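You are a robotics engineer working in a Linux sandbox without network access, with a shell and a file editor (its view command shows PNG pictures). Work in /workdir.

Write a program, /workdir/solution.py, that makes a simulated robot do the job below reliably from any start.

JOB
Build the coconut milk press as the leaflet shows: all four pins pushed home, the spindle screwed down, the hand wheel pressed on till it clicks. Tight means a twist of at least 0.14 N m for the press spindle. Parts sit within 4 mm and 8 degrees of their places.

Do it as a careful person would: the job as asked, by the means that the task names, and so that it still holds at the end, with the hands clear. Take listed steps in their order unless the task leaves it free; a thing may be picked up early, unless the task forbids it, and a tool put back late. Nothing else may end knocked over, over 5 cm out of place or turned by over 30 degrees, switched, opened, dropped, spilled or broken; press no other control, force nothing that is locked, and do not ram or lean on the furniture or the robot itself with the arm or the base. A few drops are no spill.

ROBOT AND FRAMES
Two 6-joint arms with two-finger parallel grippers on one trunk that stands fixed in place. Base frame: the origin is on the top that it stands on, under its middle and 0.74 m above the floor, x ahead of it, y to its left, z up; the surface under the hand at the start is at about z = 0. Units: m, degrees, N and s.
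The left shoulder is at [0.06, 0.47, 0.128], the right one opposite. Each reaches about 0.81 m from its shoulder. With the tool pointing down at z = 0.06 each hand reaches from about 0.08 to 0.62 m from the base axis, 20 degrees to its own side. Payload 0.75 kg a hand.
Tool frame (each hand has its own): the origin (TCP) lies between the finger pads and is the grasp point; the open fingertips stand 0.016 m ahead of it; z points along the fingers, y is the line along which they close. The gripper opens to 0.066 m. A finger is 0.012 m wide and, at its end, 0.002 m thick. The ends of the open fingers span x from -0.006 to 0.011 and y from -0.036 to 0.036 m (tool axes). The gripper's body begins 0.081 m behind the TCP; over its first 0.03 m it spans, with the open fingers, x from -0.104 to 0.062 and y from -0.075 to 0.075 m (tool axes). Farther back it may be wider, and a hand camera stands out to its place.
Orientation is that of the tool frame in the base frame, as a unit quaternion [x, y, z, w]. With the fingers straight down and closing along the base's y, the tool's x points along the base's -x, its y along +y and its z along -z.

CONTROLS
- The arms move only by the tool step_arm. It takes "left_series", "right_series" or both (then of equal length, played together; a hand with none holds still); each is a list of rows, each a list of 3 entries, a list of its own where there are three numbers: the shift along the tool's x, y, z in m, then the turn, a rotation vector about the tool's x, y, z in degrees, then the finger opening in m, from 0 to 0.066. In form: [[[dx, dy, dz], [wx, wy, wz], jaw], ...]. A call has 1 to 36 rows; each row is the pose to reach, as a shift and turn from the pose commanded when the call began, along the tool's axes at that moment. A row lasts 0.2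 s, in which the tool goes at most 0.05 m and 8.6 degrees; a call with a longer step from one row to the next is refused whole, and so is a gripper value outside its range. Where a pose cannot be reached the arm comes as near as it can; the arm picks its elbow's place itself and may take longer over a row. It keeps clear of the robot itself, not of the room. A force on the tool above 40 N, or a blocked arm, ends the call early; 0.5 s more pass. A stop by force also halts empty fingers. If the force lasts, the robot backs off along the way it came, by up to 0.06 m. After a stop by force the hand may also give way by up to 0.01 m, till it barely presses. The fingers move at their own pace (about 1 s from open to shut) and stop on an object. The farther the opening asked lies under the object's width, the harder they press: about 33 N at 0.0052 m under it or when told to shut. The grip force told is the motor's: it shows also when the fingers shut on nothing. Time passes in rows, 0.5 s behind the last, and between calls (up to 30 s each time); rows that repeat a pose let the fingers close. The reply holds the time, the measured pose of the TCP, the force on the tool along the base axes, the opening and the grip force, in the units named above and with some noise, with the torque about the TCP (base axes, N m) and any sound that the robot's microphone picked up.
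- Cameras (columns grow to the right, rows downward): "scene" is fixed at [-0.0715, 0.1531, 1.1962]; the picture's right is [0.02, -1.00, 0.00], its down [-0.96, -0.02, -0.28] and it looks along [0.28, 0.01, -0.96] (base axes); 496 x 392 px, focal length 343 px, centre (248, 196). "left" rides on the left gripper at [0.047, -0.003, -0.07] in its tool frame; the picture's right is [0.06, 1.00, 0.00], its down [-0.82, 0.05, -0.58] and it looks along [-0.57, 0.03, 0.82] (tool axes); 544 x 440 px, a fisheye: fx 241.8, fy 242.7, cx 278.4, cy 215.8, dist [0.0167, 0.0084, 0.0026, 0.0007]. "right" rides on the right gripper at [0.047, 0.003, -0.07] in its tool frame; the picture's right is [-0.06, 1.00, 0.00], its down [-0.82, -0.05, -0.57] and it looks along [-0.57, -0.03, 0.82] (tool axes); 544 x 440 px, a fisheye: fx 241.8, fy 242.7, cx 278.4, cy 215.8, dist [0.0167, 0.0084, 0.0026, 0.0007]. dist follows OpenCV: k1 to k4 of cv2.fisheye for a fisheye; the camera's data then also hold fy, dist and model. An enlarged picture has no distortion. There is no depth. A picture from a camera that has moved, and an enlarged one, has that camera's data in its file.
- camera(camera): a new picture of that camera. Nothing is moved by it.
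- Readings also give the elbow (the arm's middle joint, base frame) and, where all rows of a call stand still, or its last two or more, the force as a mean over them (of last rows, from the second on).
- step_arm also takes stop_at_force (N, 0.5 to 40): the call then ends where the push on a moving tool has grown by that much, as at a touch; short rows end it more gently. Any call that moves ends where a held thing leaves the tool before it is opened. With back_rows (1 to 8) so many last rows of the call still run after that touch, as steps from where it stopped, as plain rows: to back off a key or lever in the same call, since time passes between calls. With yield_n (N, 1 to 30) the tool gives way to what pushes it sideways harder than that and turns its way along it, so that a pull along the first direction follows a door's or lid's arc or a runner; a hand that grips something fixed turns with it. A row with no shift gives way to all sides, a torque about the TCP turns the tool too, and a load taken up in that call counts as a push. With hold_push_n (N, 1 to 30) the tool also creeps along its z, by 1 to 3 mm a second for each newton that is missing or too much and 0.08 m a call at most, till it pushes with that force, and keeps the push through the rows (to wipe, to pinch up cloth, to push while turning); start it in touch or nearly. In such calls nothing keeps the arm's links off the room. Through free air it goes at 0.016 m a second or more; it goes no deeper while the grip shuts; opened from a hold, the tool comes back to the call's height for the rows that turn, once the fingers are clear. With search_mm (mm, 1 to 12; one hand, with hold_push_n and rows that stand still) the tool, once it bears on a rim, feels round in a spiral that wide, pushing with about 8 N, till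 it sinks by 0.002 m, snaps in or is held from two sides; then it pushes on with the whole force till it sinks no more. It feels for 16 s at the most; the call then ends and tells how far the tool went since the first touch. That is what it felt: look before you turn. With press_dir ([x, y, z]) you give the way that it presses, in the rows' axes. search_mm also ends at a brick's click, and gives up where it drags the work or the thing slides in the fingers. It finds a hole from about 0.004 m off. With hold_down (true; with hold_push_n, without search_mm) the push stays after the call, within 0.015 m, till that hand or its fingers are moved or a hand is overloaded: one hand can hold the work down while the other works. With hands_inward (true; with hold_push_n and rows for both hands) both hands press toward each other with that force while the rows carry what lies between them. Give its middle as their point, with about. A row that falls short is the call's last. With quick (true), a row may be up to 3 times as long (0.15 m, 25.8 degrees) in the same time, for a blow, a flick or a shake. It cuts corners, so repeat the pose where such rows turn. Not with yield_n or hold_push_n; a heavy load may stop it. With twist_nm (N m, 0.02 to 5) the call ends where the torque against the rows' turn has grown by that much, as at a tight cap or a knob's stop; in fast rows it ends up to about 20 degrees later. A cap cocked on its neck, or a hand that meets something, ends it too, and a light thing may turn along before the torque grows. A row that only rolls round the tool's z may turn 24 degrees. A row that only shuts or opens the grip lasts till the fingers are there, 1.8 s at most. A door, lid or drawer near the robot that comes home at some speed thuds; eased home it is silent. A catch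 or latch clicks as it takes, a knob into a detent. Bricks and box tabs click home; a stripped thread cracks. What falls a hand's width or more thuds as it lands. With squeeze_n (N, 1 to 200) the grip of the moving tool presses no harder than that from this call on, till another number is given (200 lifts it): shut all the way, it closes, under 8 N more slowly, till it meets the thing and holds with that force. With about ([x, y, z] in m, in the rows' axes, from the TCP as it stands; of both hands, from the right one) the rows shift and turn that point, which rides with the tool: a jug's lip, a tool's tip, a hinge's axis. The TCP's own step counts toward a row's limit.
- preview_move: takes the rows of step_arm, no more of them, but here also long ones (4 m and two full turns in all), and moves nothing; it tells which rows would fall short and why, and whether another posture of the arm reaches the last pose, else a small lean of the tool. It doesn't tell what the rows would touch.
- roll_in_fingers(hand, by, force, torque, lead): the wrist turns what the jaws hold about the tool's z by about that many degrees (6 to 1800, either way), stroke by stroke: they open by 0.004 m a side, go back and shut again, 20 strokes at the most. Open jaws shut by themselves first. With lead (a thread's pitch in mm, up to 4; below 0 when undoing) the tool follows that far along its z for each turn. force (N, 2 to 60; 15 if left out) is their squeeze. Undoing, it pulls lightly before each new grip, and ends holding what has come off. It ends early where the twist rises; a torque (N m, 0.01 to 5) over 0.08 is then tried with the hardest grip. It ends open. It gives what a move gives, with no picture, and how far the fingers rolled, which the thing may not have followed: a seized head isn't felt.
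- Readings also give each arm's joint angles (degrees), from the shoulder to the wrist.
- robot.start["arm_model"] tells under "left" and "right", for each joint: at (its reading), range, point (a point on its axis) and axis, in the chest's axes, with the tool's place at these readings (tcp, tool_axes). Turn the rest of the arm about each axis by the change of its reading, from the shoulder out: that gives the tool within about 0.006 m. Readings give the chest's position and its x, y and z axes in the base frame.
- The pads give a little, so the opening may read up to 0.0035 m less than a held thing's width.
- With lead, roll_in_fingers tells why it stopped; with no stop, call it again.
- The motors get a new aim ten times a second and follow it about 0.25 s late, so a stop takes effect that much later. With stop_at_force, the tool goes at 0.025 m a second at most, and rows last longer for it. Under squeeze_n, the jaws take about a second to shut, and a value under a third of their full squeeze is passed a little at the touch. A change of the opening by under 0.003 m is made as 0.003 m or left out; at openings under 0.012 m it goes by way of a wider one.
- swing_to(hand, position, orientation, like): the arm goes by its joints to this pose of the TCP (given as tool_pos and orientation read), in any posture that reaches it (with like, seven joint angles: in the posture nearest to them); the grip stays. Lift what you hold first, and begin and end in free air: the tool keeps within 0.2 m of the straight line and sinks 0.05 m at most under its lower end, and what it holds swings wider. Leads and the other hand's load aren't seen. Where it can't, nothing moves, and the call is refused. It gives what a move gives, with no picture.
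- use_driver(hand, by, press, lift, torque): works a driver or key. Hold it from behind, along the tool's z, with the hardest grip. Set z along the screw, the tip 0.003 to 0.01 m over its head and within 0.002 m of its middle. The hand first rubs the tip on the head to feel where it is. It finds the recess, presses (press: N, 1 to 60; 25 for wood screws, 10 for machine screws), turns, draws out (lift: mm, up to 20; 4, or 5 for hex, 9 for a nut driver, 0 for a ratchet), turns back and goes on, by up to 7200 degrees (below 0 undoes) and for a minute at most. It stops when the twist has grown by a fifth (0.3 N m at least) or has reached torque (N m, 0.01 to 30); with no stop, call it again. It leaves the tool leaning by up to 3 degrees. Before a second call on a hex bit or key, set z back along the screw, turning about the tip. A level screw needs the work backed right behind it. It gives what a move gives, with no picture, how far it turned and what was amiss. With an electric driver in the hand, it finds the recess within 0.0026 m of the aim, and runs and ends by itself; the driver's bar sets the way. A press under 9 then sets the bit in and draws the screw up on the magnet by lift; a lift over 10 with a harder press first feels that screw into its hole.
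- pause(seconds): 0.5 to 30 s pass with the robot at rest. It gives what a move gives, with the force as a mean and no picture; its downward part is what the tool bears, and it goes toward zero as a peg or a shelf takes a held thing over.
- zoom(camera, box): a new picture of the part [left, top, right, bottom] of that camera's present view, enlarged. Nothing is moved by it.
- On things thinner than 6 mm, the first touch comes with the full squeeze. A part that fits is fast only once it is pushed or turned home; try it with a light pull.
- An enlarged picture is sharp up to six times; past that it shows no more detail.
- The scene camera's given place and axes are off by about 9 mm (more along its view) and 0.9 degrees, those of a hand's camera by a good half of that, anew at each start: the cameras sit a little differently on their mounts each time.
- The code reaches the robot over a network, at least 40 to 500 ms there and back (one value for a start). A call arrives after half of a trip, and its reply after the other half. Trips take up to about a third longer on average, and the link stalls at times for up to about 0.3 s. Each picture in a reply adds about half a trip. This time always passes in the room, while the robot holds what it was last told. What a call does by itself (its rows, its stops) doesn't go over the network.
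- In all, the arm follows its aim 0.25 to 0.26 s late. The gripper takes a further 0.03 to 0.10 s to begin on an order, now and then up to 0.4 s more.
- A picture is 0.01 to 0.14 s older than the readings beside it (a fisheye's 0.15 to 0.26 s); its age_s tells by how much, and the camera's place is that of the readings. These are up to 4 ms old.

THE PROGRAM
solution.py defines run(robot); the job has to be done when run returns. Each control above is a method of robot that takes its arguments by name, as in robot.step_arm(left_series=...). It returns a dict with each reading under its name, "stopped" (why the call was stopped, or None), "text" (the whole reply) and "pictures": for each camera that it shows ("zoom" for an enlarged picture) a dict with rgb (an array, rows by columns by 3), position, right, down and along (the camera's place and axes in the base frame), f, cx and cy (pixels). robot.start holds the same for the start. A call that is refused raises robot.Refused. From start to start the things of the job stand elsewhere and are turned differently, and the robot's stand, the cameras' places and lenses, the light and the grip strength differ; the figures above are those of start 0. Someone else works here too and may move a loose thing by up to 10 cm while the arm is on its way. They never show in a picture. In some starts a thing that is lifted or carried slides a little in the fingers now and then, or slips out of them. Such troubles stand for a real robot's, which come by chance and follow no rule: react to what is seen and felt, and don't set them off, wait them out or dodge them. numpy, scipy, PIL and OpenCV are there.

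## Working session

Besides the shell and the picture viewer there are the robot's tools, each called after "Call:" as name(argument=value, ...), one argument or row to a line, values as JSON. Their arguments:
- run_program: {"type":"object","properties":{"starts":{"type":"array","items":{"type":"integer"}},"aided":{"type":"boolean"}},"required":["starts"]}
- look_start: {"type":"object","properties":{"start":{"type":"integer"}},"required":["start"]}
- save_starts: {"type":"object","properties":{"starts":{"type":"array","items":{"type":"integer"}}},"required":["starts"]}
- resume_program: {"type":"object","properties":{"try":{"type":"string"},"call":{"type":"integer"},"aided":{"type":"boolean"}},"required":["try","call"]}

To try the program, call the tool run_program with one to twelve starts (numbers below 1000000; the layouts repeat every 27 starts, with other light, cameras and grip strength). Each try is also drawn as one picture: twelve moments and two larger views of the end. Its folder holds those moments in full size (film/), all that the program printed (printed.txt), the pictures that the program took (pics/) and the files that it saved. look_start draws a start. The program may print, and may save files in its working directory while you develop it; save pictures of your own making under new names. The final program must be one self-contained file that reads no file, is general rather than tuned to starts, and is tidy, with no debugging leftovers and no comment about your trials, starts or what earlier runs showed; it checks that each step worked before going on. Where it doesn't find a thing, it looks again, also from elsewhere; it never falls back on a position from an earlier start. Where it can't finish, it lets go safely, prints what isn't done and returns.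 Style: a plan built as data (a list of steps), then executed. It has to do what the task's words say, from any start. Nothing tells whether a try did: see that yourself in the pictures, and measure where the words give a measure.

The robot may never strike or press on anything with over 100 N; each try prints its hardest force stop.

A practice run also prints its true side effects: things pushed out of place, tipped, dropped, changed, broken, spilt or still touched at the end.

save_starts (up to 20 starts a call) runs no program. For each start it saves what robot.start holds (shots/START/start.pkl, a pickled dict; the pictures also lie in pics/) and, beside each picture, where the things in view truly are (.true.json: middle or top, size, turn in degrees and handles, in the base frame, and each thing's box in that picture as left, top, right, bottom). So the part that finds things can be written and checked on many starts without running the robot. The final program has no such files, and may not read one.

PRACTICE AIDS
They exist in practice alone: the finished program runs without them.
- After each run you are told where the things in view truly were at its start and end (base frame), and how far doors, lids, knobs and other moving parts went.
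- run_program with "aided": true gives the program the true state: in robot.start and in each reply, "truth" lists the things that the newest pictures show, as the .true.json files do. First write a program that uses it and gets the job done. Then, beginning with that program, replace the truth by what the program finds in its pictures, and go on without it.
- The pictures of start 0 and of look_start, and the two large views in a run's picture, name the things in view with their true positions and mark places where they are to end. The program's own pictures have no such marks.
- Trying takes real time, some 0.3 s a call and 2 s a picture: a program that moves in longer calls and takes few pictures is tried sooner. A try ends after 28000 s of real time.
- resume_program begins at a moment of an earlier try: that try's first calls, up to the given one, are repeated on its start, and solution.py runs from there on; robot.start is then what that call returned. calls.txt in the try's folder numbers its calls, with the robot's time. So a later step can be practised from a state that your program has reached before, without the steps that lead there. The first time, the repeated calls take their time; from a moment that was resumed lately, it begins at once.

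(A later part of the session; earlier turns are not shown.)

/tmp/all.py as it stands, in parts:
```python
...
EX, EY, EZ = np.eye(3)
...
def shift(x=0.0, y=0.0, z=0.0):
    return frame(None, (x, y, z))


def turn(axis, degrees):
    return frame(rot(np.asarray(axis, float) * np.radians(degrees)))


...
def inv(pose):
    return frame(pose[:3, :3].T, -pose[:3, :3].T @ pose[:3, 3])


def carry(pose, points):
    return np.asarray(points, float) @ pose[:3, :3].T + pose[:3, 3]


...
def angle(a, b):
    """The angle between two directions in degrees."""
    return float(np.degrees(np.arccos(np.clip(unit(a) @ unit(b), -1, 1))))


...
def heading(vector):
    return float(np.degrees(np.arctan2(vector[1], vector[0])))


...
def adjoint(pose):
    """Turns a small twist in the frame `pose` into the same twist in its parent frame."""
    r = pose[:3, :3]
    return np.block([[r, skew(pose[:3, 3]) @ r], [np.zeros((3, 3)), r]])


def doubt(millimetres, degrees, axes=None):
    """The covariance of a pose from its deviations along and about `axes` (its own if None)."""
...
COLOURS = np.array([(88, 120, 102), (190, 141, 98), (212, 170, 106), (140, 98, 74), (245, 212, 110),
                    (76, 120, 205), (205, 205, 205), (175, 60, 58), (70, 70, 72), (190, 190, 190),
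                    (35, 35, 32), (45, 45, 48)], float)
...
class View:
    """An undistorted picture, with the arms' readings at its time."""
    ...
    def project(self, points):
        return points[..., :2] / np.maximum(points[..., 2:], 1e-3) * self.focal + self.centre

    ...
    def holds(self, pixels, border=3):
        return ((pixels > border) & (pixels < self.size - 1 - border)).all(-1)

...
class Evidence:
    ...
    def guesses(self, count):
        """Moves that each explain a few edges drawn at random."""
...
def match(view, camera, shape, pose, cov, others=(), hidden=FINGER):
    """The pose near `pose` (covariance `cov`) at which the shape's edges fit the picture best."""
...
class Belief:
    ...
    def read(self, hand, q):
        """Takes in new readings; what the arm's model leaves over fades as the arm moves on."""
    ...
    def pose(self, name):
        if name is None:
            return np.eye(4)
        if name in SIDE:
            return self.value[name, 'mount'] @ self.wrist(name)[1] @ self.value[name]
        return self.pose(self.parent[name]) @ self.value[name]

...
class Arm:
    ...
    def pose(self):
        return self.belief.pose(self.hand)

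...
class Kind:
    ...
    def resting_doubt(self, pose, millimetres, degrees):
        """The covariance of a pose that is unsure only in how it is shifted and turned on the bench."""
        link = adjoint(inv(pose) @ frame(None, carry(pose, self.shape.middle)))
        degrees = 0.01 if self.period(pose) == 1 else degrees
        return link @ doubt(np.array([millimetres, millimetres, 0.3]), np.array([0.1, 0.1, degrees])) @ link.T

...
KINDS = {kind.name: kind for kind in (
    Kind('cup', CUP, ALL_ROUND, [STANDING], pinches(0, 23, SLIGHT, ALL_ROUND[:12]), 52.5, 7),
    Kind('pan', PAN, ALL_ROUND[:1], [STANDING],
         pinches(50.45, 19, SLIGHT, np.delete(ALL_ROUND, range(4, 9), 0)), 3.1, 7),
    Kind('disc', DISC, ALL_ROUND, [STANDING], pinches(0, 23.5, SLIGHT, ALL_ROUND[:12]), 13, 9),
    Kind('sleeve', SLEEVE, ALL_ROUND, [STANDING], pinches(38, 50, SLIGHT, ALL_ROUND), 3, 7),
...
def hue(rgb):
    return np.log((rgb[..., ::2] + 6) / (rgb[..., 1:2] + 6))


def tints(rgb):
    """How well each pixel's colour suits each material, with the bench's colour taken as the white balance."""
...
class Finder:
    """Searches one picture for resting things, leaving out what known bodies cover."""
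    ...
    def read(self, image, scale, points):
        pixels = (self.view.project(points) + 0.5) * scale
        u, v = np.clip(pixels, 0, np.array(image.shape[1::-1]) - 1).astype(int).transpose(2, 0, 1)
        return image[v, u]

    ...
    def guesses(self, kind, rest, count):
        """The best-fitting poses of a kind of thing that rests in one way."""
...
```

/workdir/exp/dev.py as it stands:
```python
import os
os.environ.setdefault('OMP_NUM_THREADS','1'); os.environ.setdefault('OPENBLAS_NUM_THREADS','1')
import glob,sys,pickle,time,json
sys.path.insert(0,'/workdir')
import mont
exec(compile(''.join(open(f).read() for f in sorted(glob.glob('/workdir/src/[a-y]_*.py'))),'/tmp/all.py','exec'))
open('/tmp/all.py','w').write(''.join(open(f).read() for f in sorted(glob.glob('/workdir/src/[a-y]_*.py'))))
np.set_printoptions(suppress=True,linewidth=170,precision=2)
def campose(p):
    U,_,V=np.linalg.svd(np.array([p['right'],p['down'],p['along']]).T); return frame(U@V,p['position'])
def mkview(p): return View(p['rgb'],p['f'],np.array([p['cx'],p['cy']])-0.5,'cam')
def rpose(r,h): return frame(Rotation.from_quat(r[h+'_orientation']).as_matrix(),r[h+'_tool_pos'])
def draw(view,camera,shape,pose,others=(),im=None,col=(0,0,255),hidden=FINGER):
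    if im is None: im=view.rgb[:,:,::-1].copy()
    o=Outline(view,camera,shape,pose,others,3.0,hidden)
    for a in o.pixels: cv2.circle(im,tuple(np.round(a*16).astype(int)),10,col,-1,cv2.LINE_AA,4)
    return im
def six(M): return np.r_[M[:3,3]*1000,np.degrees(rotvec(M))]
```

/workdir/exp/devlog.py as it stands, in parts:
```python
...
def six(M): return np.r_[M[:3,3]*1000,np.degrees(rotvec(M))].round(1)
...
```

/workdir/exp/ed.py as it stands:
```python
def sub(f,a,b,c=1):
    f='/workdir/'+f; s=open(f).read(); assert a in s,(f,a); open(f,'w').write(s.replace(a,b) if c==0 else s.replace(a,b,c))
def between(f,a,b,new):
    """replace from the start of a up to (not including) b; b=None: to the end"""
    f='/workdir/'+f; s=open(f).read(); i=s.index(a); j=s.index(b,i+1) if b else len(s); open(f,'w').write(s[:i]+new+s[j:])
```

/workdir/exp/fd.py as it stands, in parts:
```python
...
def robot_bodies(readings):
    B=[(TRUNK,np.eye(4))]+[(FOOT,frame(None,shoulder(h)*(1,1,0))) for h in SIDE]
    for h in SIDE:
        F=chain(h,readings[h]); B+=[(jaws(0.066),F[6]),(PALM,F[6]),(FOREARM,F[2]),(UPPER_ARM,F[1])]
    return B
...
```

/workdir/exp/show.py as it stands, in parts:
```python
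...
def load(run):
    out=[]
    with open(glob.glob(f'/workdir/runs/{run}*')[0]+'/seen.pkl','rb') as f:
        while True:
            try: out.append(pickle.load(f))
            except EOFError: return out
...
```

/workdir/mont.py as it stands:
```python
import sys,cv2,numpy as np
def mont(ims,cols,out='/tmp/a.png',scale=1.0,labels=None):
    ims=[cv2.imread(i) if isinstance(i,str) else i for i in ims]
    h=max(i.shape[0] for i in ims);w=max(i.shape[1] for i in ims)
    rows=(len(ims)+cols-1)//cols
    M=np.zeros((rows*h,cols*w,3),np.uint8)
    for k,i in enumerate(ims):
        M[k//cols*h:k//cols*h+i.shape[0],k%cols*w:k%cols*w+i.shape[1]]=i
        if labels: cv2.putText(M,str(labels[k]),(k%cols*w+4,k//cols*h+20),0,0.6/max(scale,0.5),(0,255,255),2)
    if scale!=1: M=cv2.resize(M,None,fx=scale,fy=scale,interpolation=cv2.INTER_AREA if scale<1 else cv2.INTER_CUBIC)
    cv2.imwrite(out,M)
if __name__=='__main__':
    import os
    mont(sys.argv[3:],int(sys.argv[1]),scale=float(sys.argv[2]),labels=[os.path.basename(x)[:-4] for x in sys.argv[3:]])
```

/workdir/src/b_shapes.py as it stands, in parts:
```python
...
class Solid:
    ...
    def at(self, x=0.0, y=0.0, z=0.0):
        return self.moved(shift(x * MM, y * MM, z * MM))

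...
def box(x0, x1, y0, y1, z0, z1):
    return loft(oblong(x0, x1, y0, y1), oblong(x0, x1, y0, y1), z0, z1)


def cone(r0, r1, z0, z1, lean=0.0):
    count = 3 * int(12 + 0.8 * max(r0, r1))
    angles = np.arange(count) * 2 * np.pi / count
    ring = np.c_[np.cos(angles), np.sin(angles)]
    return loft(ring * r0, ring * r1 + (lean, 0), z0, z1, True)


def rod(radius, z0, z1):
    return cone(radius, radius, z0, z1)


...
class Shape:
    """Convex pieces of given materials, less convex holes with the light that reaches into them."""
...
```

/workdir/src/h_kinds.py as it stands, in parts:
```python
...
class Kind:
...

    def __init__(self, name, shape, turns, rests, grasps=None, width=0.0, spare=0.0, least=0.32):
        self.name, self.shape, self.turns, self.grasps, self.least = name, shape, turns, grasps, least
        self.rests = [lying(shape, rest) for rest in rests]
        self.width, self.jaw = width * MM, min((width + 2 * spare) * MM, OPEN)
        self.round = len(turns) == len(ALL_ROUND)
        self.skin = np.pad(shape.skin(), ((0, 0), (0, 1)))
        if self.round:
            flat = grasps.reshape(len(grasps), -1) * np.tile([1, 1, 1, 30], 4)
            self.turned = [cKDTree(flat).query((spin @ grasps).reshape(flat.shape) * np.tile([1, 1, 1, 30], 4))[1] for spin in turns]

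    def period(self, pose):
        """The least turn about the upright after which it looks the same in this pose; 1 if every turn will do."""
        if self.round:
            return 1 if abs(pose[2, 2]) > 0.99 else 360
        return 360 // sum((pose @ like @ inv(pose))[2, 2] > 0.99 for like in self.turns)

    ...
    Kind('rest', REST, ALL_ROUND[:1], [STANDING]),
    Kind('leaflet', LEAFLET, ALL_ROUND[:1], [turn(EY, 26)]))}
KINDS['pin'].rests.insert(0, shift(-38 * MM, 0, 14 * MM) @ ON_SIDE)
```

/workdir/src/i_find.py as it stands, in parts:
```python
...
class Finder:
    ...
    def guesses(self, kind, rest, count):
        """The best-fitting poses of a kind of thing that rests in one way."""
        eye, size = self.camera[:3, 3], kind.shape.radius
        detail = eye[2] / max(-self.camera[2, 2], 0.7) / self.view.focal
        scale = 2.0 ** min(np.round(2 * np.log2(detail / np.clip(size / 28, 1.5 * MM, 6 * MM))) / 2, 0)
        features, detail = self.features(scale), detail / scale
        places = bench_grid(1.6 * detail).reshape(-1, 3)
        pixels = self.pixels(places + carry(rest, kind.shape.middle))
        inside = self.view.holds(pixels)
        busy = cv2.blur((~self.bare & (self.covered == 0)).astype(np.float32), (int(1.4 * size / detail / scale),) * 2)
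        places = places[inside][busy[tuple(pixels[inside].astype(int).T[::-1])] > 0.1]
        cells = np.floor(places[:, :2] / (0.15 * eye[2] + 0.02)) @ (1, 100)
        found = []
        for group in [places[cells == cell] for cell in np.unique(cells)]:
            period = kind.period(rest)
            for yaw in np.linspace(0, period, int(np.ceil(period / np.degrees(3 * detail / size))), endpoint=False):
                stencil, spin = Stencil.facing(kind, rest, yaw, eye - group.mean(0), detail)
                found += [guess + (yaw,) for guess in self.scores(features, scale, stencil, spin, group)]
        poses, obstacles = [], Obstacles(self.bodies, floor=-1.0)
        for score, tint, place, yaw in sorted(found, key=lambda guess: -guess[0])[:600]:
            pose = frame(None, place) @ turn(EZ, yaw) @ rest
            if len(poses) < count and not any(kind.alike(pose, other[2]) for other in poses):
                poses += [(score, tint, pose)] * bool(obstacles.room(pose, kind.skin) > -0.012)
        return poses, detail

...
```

View /tmp/a.png

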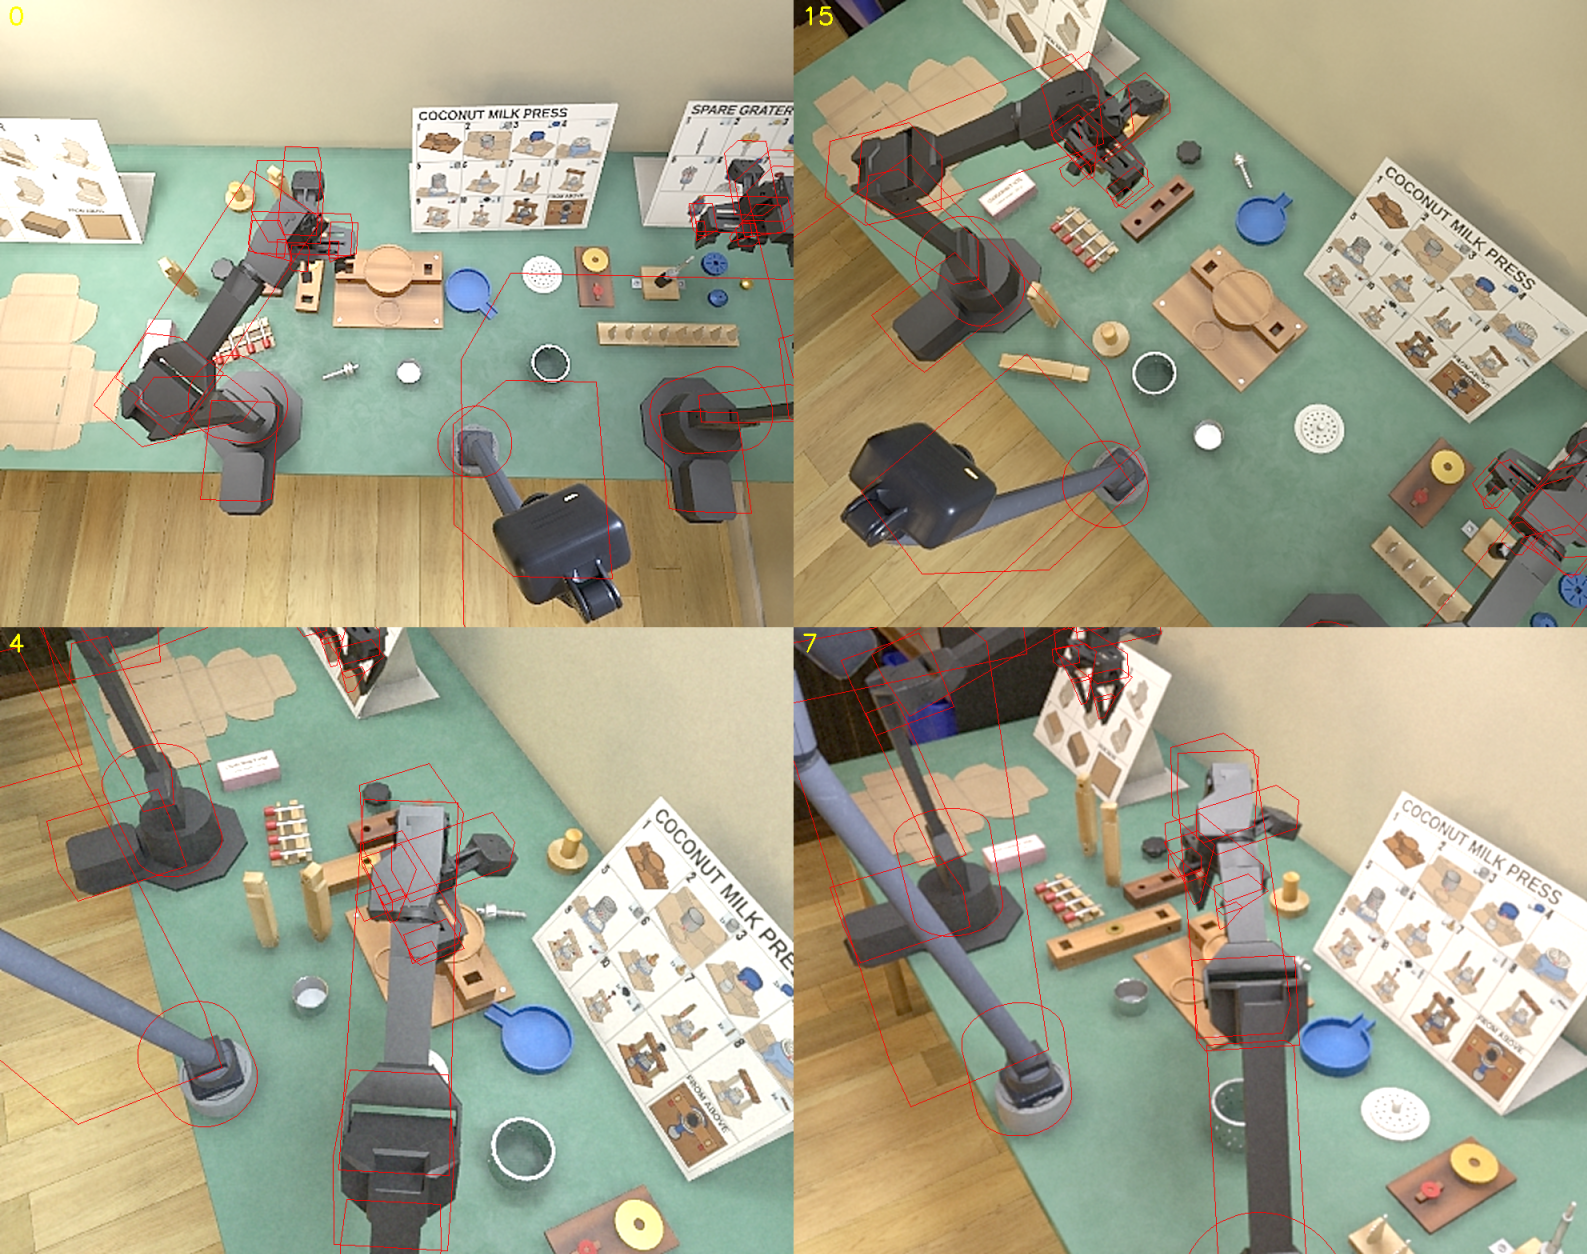

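```bash
cd /workdir; cat > exp/carve.py <<'E'
exec(open('/workdir/exp/dev.py').read())
def carve(X,Y,Z):
    G=np.stack(np.meshgrid(X,Y,Z,indexing='ij'),-1).reshape(-1,3); yes=np.zeros(len(G)); n=np.zeros(len(G))
    for s in range(20):
        d=pickle.load(open(f'/workdir/shots/{s}/start.pkl','rb')); p=d['pictures']['scene']; cam=campose(p); v=mkview(p)
        T=tints(p['rgb']); h=hue(cv2.GaussianBlur(p['rgb'].astype(np.float32),(0,0),0.7)); 
        tab=np.median(h[T[...,TABLE]>0.6],axis=0); h=h-tab+hue(COLOURS)[TABLE]
        rob=(T[...,TABLE]<0.45)&(h[...,0]-h[...,1]<0.3)
        L=carry(inv(cam),G); px=v.project(L); ok=v.holds(px,1)&(L[:,2]>0.05); u=px[ok].round().astype(int)
        n[ok]+=1; yes[ok]+=rob[u[:,1],u[:,0]]
    return ((yes>=0.8*n)&(n>=4)).reshape(len(X),len(Y),len(Z))
X,Y,Z=np.arange(-0.35,0.15,0.008),np.arange(-0.16,0.16,0.008),np.arange(0,0.95,0.02)
O=carve(X,Y,Z)
for k,z in enumerate(Z):
    i,j=np.nonzero(O[:,:,k])
    if len(i): print('z %3d x %4d..%4d y %4d..%4d'%(z*1e3,X[i].min()*1e3,X[i].max()*1e3,Y[j].min()*1e3,Y[j].max()*1e3),end=' | ' if k%3<2 else '\n')
print()
X,Y,Z=np.arange(-0.25,0.16,0.005),np.arange(-0.16,0.16,0.005),np.arange(0,0.15,0.01)
O=carve(X+0.06,Y+0.47,Z)
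for k,z in enumerate(Z):
    i,j=np.nonzero(O[:,:,k])
    if len(i): print('z %3d x %4d..%4d y %4d..%4d'%(z*1e3,X[i].min()*1e3,X[i].max()*1e3,Y[j].min()*1e3,Y[j].max()*1e3),end=' | ' if k%3<2 else '\n')
E
python3 exp/carve.py
```

```text
z   0 x  -45..  42 y  -39..  48 | z  20 x  -45..  42 y  -39..  48 | z  40 x  -37..  42 y  -31..  48
z  60 x  -37..  34 y  -31..  40 | z  80 x  -45..  34 y  -39..  40 | z 100 x  -37..  34 y  -31..  40
z 120 x  -37..  26 y  -31..  40 | z 140 x  -45..  18 y  -31..  32 | z 160 x  -53..  18 y  -23..  32
z 180 x  -53..  10 y  -23..  32 | z 200 x  -61..   2 y  -23..  24 | z 220 x  -69..   2 y  -15..  24
z 240 x  -69..  -5 y  -15..  24 | z 260 x  -77.. -29 y   -7..  24 | z 280 x  -85.. -37 y   -7..  24
z 300 x  -93.. -21 y   -7..  24 | z 320 x -101.. -53 y  -15..  24 | z 340 x -109.. -61 y   -7..  24
z 360 x -117.. -69 y   -7..  24 | z 380 x -117.. -69 y   -7..  24 | z 400 x -117.. -85 y   -7..  16
z 420 x -133.. -93 y  -15..  24 | z 440 x -141.. -93 y   -7..  24 | z 460 x -149..-101 y  -15..  24
z 480 x -149..-109 y  -15..  24 | z 500 x -157..-101 y  -15..  56 | z 520 x -157..-101 y  -15..  56
z 540 x -157..-101 y  -31..  56 | z 560 x -157.. -93 y  -23..  56 | z 580 x -165.. -93 y  -31..  56
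z 600 x -165.. -93 y  -31..  56 | z 620 x -165.. -93 y  -31..  48 | z 640 x -165.. -85 y  -39..  56
z 660 x -157.. -85 y  -39..  56 | z 680 x -165.. -85 y  -39..  56 | z 700 x -157.. -77 y  -31..  48
z 720 x -157.. -85 y  -31..  40 | z 740 x -157.. -85 y  -23..  32 | z 760 x -157.. -93 y  -15..  24
z 780 x -133.. -93 y   -7..  32 | z 800 x -141..-101 y    0..  24 | z 820 x -149..-109 y   16..  24
z 840 x -149..-149 y   16..  16 | z 860 x -149..-149 y    0..  16 | z 880 x -149..-117 y -160..   8
z 900 x -149..-141 y  -15..   8 | z 920 x -149.. 146 y -160..   0 | z 940 x -149.. 138 y -160..  -7

z   0 x -184.. 155 y  -89.. 155 | z  10 x -179.. 155 y  -94.. 155 | z  20 x -179.. 155 y  -99.. 150
z  30 x -179.. 155 y  -99.. 145 | z  40 x -179.. 155 y -104.. 140 | z  50 x -179.. 155 y -104.. 135
z  60 x -174.. 155 y -109.. 125 | z  70 x -174.. 155 y -114.. 115 | z  80 x -174.. 155 y -114.. 100
z  90 x -169.. 155 y -114.. 100 | z 100 x -169.. 155 y -119.. 105 | z 110 x -169.. 155 y -124..  95
z 120 x -169.. 155 y -124..  80 | z 130 x -164.. 155 y -124..  75 | z 140 x -164.. 105 y -129..  70
```

```bash
cd /workdir
python3 - <<'E'
exec(open('/workdir/exp/ed.py').read())
print(open('/workdir/exp/ed.py').read())
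E
cat > exp/edge.py <<'E'
exec(open('/workdir/exp/dev.py').read())
for s in range(20):
    d=pickle.load(open(f'/workdir/shots/{s}/start.pkl','rb')); p=d['pictures']['scene']; cam=campose(p); v=mkview(p)
    T=tints(p['rgb'])[...,TABLE]>0.5
    X,Y=np.arange(-0.3,1.1,0.004),np.arange(-0.4,0.7,0.004)
    G=np.stack(np.meshgrid(X,Y,[0],indexing='ij'),-1).reshape(-1,3); px=v.project(carry(inv(cam),G)); ok=v.holds(px,1)
    B=np.zeros(len(G),bool); u=px[ok].round().astype(int); B[ok]=T[u[:,1],u[:,0]]; B=B.reshape(len(X),len(Y))
    f=B.mean(1); i=np.flatnonzero(f>0.08)
    t=json.load(open(glob.glob(f'/workdir/shots/{s}/pics/*scene*.true.json')[0])); t=t['things'] if isinstance(t,dict) else t
    print(s,'cam',cam[:3,3],'x %.3f %.3f'%(X[i[0]],X[i[-1]]),'far part %.2f'%max(a['centre'][0] for a in t))
E
python3 exp/edge.py
```

```text
def sub(f,a,b,c=1):
    f='/workdir/'+f; s=open(f).read(); assert a in s,(f,a); open(f,'w').write(s.replace(a,b) if c==0 else s.replace(a,b,c))
def between(f,a,b,new):
    """replace from the start of a up to (not including) b; b=None: to the end"""
    f='/workdir/'+f; s=open(f).read(); i=s.index(a); j=s.index(b,i+1) if b else len(s); open(f,'w').write(s[:i]+new+s[j:])

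0 cam [-0.07  0.15  1.2 ] x -0.076 0.700 far part 0.59
1 cam [ 0.02 -0.51  0.97] x -0.052 0.736 far part 0.59
2 cam [0.02 0.09 1.22] x -0.076 0.712 far part 0.59
3 cam [-0.18 -0.31  1.5 ] x -0.040 0.752 far part 0.61
4 cam [ 0.08 -0.44  0.92] x -0.052 0.756 far part 0.67
5 cam [0.04 0.06 1.2 ] x -0.064 0.732 far part 0.61
6 cam [-0.23  0.07  1.54] x -0.056 0.744 far part 0.56
7 cam [-0.22 -0.8   0.93] x -0.060 0.724 far part 0.58
8 cam [-0.14 -0.05  1.16] x -0.056 0.728 far part 0.51
9 cam [-0.17 -0.07  1.48] x -0.052 0.744 far part 0.64
10 cam [ 0.01 -0.01  1.17] x -0.064 0.724 far part 0.53
11 cam [ 0.04 -0.01  1.18] x -0.044 0.748 far part 0.61
12 cam [-0.06  0.16  1.17] x -0.048 0.736 far part 0.64
13 cam [ 0.06 -0.51  0.89] x -0.048 0.760 far part 0.60
14 cam [ 0.02 -0.14  1.14] x -0.036 0.760 far part 0.61
15 cam [ 0.01 -0.19  1.24] x -0.040 0.756 far part 0.61
16 cam [ 0.01 -0.03  1.2 ] x -0.052 0.744 far part 0.57
17 cam [-0.09 -0.08  1.19] x -0.064 0.724 far part 0.57
18 cam [-0.11  0.07  1.13] x -0.052 0.740 far part 0.65
19 cam [-0.03 -0.17  1.13] x -0.060 0.720 far part 0.61
```

```bash
cd /workdir; python3 - <<'E'
exec(open('/workdir/exp/ed.py').read())
between('src/b_shapes.py','FOOT = Shape',None,'''FOOT = Shape([(ROBOT, rod(104, 0, 10)), (ROBOT, rod(62, 0, 110)), (ROBOT, box(-35, 35, -50, 50, 110, 160)),
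              (ROBOT, box(-185, 0, -50, 50, 0, 75))])
TRUNK = Shape([(ROBOT, rod(54, 0, 125)), (ROBOT, cone(28, 28, 110, 510, -135)), (ROBOT, box(-180, -60, -70, 70, 500, 820))])
FOOT_BERTH = Shape([(ROBOT, rod(100, 0, 160)), (ROBOT, box(-190, 0, -80, 80, 0, 100))])
TRUNK_BERTH = Shape([(ROBOT, rod(72, 0, 130).at(-10)), (ROBOT, box(-160, 30, -50, 50, 120, 900))])
''')
E
grep -n "FOOT\|TRUNK" src/*.py | cut -c1-120
cat > exp/lf.py <<'E'
exec(open('/workdir/exp/fd.py').read().split("def test")[0])
ims=[]
for s in (0,4,7,10,15,18):
    d=pickle.load(open(f'/workdir/runs/027_start{s}/pano.pkl','rb')); v=View(d['rgb'],d['f'],d['c'],'scene'); cam=d['cam']
    F=Finder(v,cam,robot_bodies(d['readings'])); im=d['rgb'][:,:,::-1].copy()
    K=KINDS['base']; P=F.guesses(K,K.rests[0],1)[0][0][2]; A=adjoint(inv(P)@cam); C=A@doubt(np.array([9,9,18]),1.0)@A.T
    m=match(v,cam,K.shape,P,C+K.resting_doubt(P,10,3),F.bodies)
    flat=shift(*m.pose[:2,3])@turn(EZ,heading(m.pose[:3,0])); cam=flat@inv(m.pose)@cam
    F=Finder(v,cam,robot_bodies(d['readings'])); K=KINDS['leaflet']; G=F.guesses(K,K.rests[0],3)[0]
    M=[match(v,cam,K.shape,g[2],K.resting_doubt(g[2],20,4)+doubt(8,3),F.bodies) for g in G]; l=max(M,key=lambda m:m.quality)
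    print(s,'base q%.2f'%m.quality,six(flat)[[0,1,5]],[(round(g[0],2),round(x.quality,2)) for g,x in zip(G,M)],l.pose[:3,3]*1e3,'lean %.1f yaw %.1f'%(angle(l.pose[:3,2],EZ),heading(l.pose[:3,2])))
    draw(v,cam,K.shape,l.pose,F.bodies,im); px=v.project(carry(inv(cam)@l.pose,K.shape.corners)); a=np.maximum(px.min(0)-90,0).astype(int)
    o=np.zeros((640,720,3),np.uint8); r=im[a[1]:a[1]+640,a[0]:a[0]+720]; o[:r.shape[0],:r.shape[1]]=r; ims.append(o)
mont.mont(ims,3,scale=0.75)
E
python3 exp/lf.py
```

```text
src/c_parts.py:79:FOOT = Shape([(ROBOT, rod(78, 0, 160)), (ROBOT, box(-190, 0, -60, 60, 0, 80))])
src/c_parts.py:80:TRUNK = Shape([(ROBOT, rod(66, 0, 120).at(-10)), (ROBOT, box(-160, 20, -45, 45, 120, 650)),
src/j_bench.py:46:        bodies = [(TRUNK, np.eye(4))] + [(FOOT, frame(None, shoulder(hand) * (1, 1, 0))) for hand in S
src/j_bench.py:52:        bodies = self.bodies(list(but) + self.held(hand)) + [(TRUNK, np.eye(4))]
src/j_bench.py:55:        bodies += [(FOOT, frame(None, shoulder(h) * (1, 1, 0) - 0.02 * EZ)) for h in SIDE]
0 base q0.82 [372.7 181.2   0.4] [(np.float64(0.7), 0.15), (np.float64(0.69), 0.16), (np.float64(0.68), 0.18)] [ 470.38 -102.42    1.36] lean 24.7 yaw 140.1
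4 base q0.72 [400.4  67.7  -1.2] [(np.float64(0.7), 0.11), (np.float64(0.69), 0.13), (np.float64(0.69), 0.12)] [ 647.66 -216.      1.1 ] lean 26.4 yaw -149.9
7 base q0.80 [393.6  68.4   0.2] [(np.float64(0.46), 0.95), (np.float64(0.37), 0.95), (np.float64(0.34), 0.15)] [ 526.95 -164.2    17.59] lean 30.6 yaw 1.0
10 base q0.75 [384.9  84.4   0.5] [(np.float64(0.82), 0.13), (np.float64(0.81), 0.12), (np.float64(0.8), 0.14)] [ 702.67 -146.04    3.38] lean 25.9 yaw -166.0
15 base q0.70 [412.2  96.    0.9] [(np.float64(0.84), 0.19), (np.float64(0.77), 0.18), (np.float64(0.75), 0.11)] [ 759.9  -170.91   -0.63] lean 24.2 yaw 170.3
18 base q0.12 [459.  260.1  -4.8] [(np.float64(0.7), 0.18), (np.float64(0.7), 0.3), (np.float64(0.7), 0.21)] [ 507.66 -192.07    0.87] lean 25.9 yaw 166.4Traceback (most recent call last):
  File "<stdin>", line 2, in <module>
  File "<string>", line 5, in between
ValueError: substring not found
```

View /tmp/a.png

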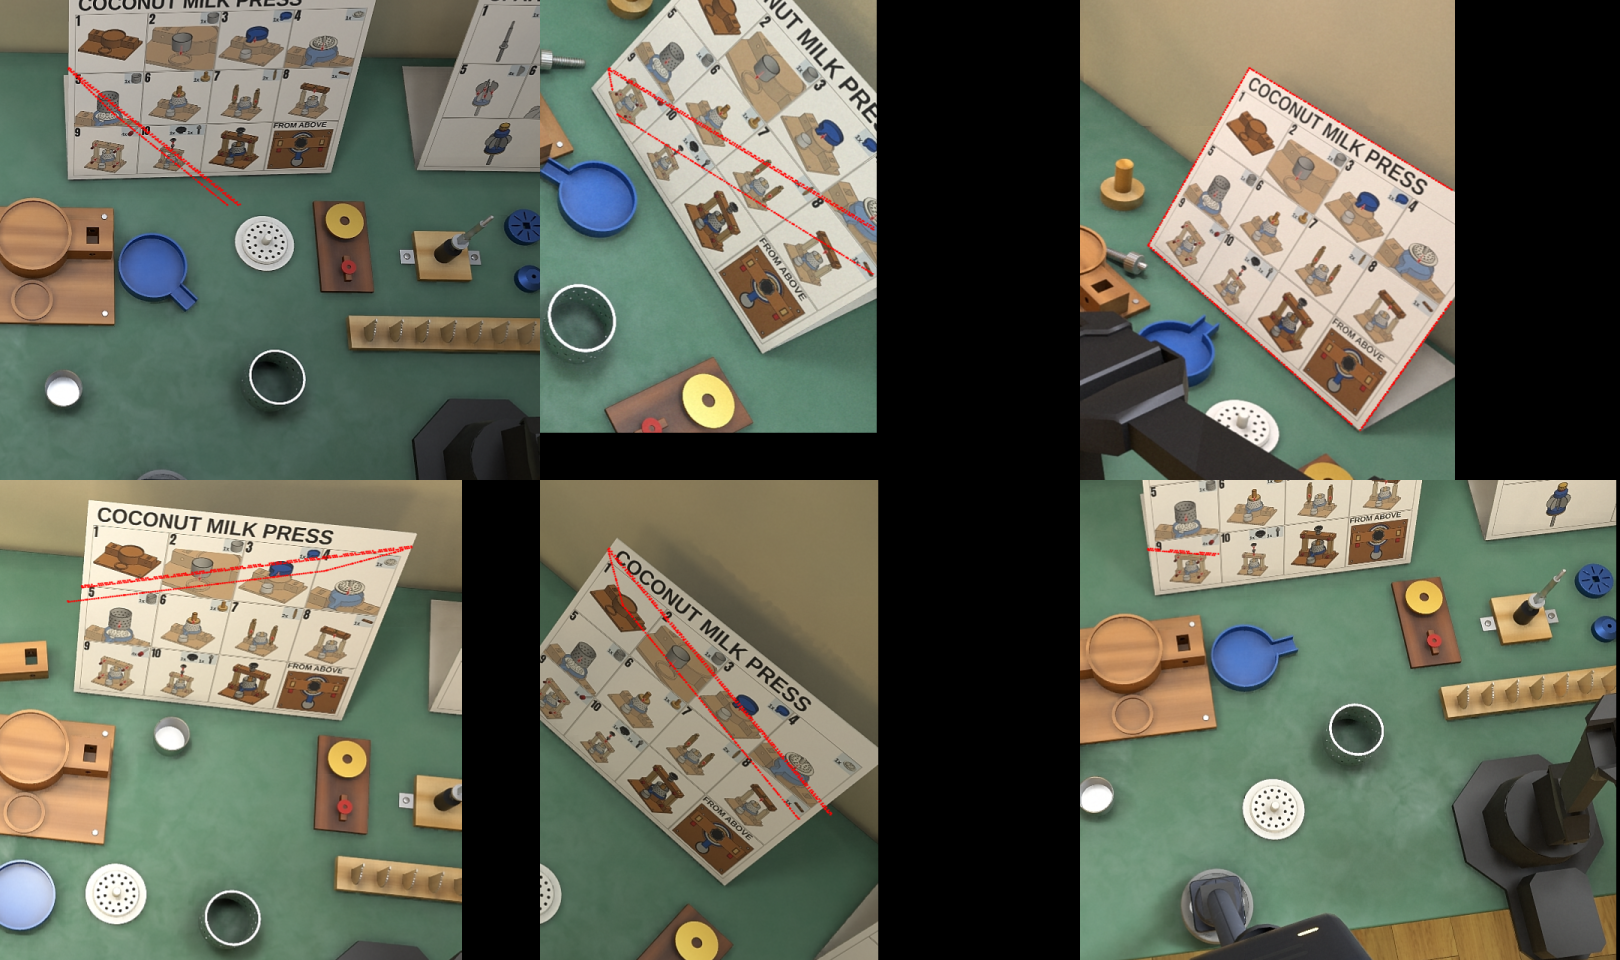

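```bash
cd /workdir; python3 - <<'E'
exec(open('/workdir/exp/ed.py').read())
between('src/c_parts.py','FOOT = Shape',None,'''FOOT = Shape([(ROBOT, rod(104, 0, 10)), (ROBOT, rod(62, 0, 110)), (ROBOT, box(-35, 35, -50, 50, 110, 160)),
              (ROBOT, box(-185, 0, -50, 50, 0, 75))])
TRUNK = Shape([(ROBOT, rod(54, 0, 125)), (ROBOT, cone(28, 28, 110, 510, -135)), (ROBOT, box(-180, -60, -70, 70, 500, 820))])
FOOT_BERTH = Shape([(ROBOT, rod(100, 0, 140)), (ROBOT, box(-190, 0, -80, 80, 0, 100))])
TRUNK_BERTH = Shape([(ROBOT, rod(72, 0, 130).at(-10)), (ROBOT, box(-160, 30, -50, 50, 120, 900))])
''')
sub('src/h_kinds.py',"turn(EY, 26)","turn(EY, 30)")
sub('src/i_find.py',"""            period = kind.period(rest)
            for yaw in np.linspace(0, period, int(np.ceil(period / np.degrees(3 * detail / size))), endpoint=False):
""","""            span = min(kind.period(rest), kind.span)
            for yaw in np.linspace(-span / 2, span / 2, int(np.ceil(span / np.degrees(3 * detail / size))), endpoint=False):
""")
sub('src/h_kinds.py',"least=0.32):","least=0.32, span=360):")
sub('src/h_kinds.py',"        self.rests = [","        self.span = span\n        self.rests = [")
sub('src/h_kinds.py',"[turn(EY, 30)])","[turn(EY, 30)], span=70)")
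sub('exp/lf.py',"P=F.guesses(K,K.rests[0],1)[0][0][2];","G=F.guesses(K,K.rests[0],4)[0]; print([(round(float(g[0]),2),six(g[2])[[0,1,5]].round()) for g in G]); P=G[0][2];")
sub('exp/lf.py',"(round(g[0],2)","(round(float(g[0]),2)")
E
python3 exp/lf.py
```

```text
[(0.58, array([371., 186.,   0.])), (0.48, array([360., 176.,   0.])), (0.44, array([ 304.,  186., -180.])), (0.39, array([370., 161.,  -7.]))]
0 base q0.82 [372.7 181.2   0.4] [(0.63, 0.92), (0.45, 0.92), (0.42, 0.92)] [492.   -79.74  12.84] lean 31.0 yaw 2.4
[(0.72, array([402.,  64.,   0.])), (0.48, array([392.,  74.,   0.])), (0.46, array([412.,  70.,  -7.])), (0.42, array([ 335.,   64., -180.]))]
4 base q0.72 [400.4  67.7  -1.2] [(0.54, 0.92), (0.44, 0.92), (0.4, 0.85)] [ 528.72 -187.07   13.9 ] lean 31.1 yaw -0.3
[(0.49, array([389.,  58.,  -3.])), (0.33, array([ 342.,   81., -167.])), (0.3, array([407.,  56.,  10.])), (0.28, array([ 333.,  128., -167.]))]
7 base q0.81 [393.4  68.2   0.2] [(0.52, 0.95), (0.36, 0.95), (0.31, 0.95)] [ 526.96 -164.2    17.32] lean 30.6 yaw 0.9
[(0.66, array([381.,  83.,   0.])), (0.47, array([ 314.,   83., -180.])), (0.44, array([370.,  77.,   7.])), (0.43, array([391.,  77.,   7.]))]
10 base q0.75 [384.9  84.4   0.5] [(0.75, 0.94), (0.47, 0.94), (0.42, 0.94)] [ 494.86 -178.48   11.87] lean 31.1 yaw -0.3
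[(0.69, array([405.,  90.,   0.])), (0.59, array([415., 100.,   0.])), (0.49, array([ 339.,   90., -180.])), (0.43, array([ 349.,  100., -180.]))]
15 base q0.70 [412.2  96.    0.9] [(0.7, 0.95), (0.52, 0.95), (0.45, 0.95)] [ 550.59 -152.91   13.71] lean 31.1 yaw 1.2
[(0.63, array([391.,  94.,   0.])), (0.43, array([401.,  84.,   0.])), (0.39, array([ 325.,   94., -180.])), (0.39, array([381.,  88.,   7.]))]
18 base q0.72 [397.7  92.2  -0.4] [(0.83, 0.93), (0.54, 0.93), (0.53, 0.93)] [ 503.98 -176.27    8.5 ] lean 30.2 yaw 0.1
```

View /tmp/a.png

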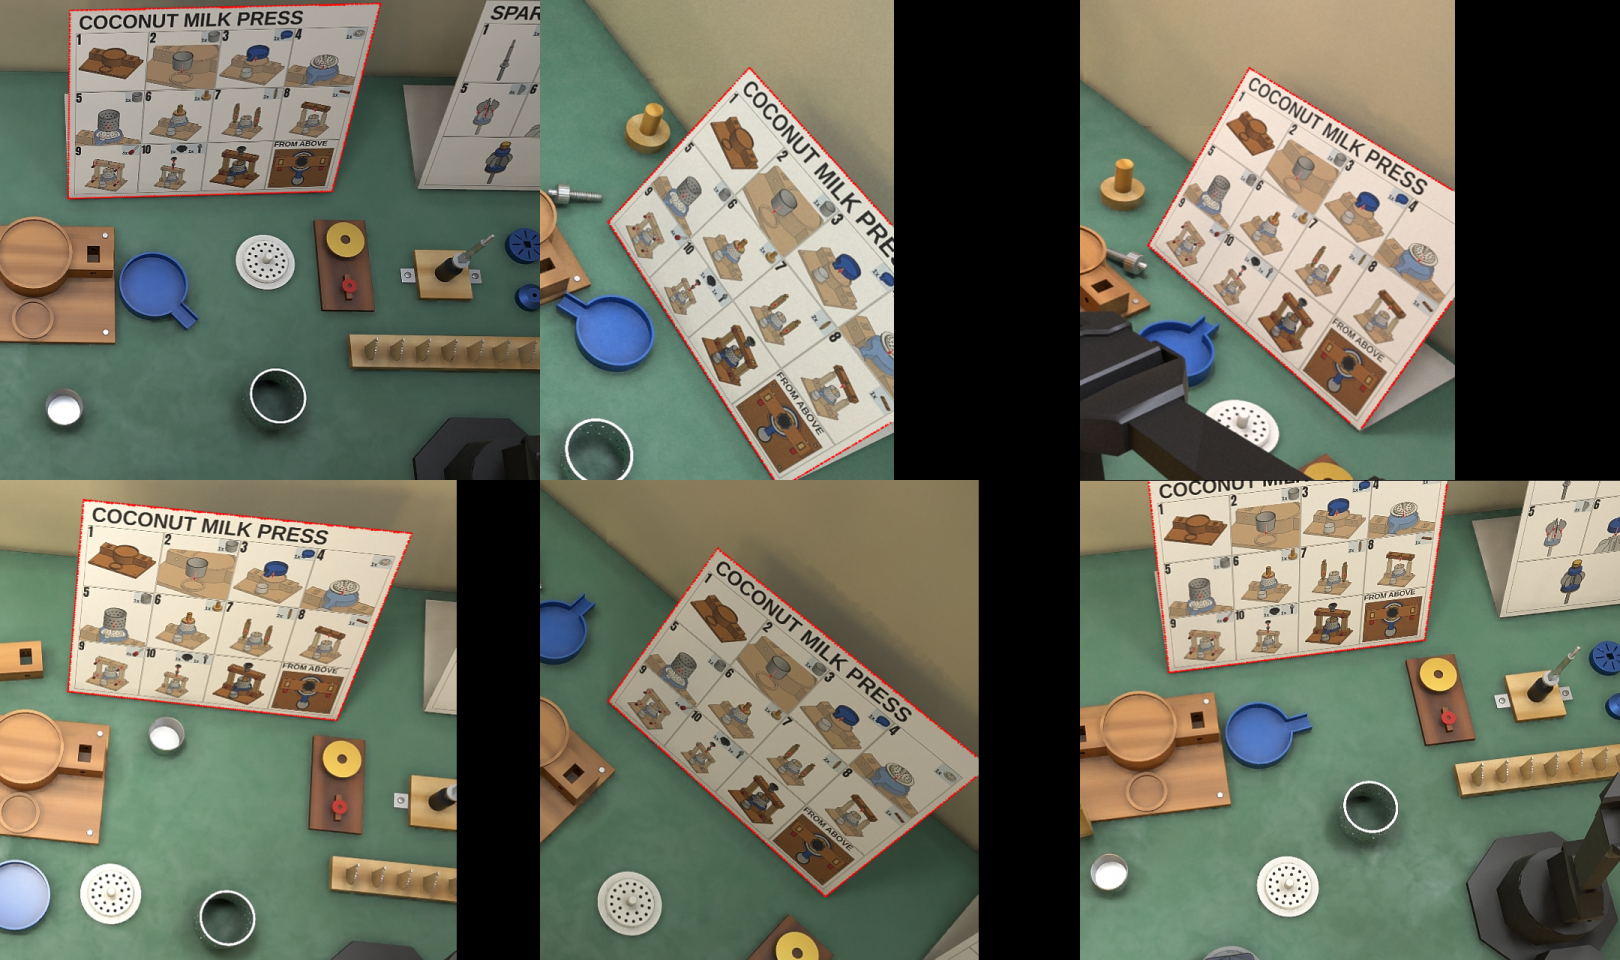

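```bash
cd /workdir; python3 - <<'E'
import json,glob,collections
C=collections.defaultdict(list)
for s in range(20):
    T={}
    for f in glob.glob(f'shots/{s}/pics/*.true.json'):
        t=json.load(open(f)); t=t['things'] if isinstance(t,dict) else t
        for a in t: T[a['name'],tuple(a['centre'])]=a
    for (n,c),a in T.items(): C[n,round(a.get('tilt',-1)),tuple(round(z*1000) for z in a.get('foot_top_z',()))].append(s)
for k in sorted(C): print(k,len(C[k]),sorted(set(C[k])) if len(C[k])<12 else '')
E
```

```text
('brass back plate', 0, (18, 23)) 13 
('cross beam', 0, (0, 32)) 20 
('cross pin', 90, (5, 23)) 80 
('drain disc', 0, (0, 30)) 20 
('hand wheel', 0, (0, 30)) 20 
('perforated sleeve', 0, (0, 58)) 20 
('pin rest', 0, (0, 19)) 4 [4, 7, 9, 13]
('pine upright', 0, (0, 172)) 39 
('pine upright', 90, (0, 30)) 1 [15]
('press spindle', 81, (-14, 40)) 1 [11]
('press spindle', 81, (-13, 39)) 3 [6, 7, 16]
('press spindle', 81, (-12, 38)) 1 [17]
('press spindle', 81, (-11, 36)) 15 
('spouted drip pan', 0, (0, 22)) 20 
('steel cup', 0, (0, 34)) 20 
('steel spindle', 0, (12, 158)) 16 
('toothed fin', 0, (4, 60)) 3 [0, 6, 16]
('upright holder', 0, (0, 28)) 4 [4, 7, 9, 13]
('wooden plunger', 0, (0, 70)) 20 
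```

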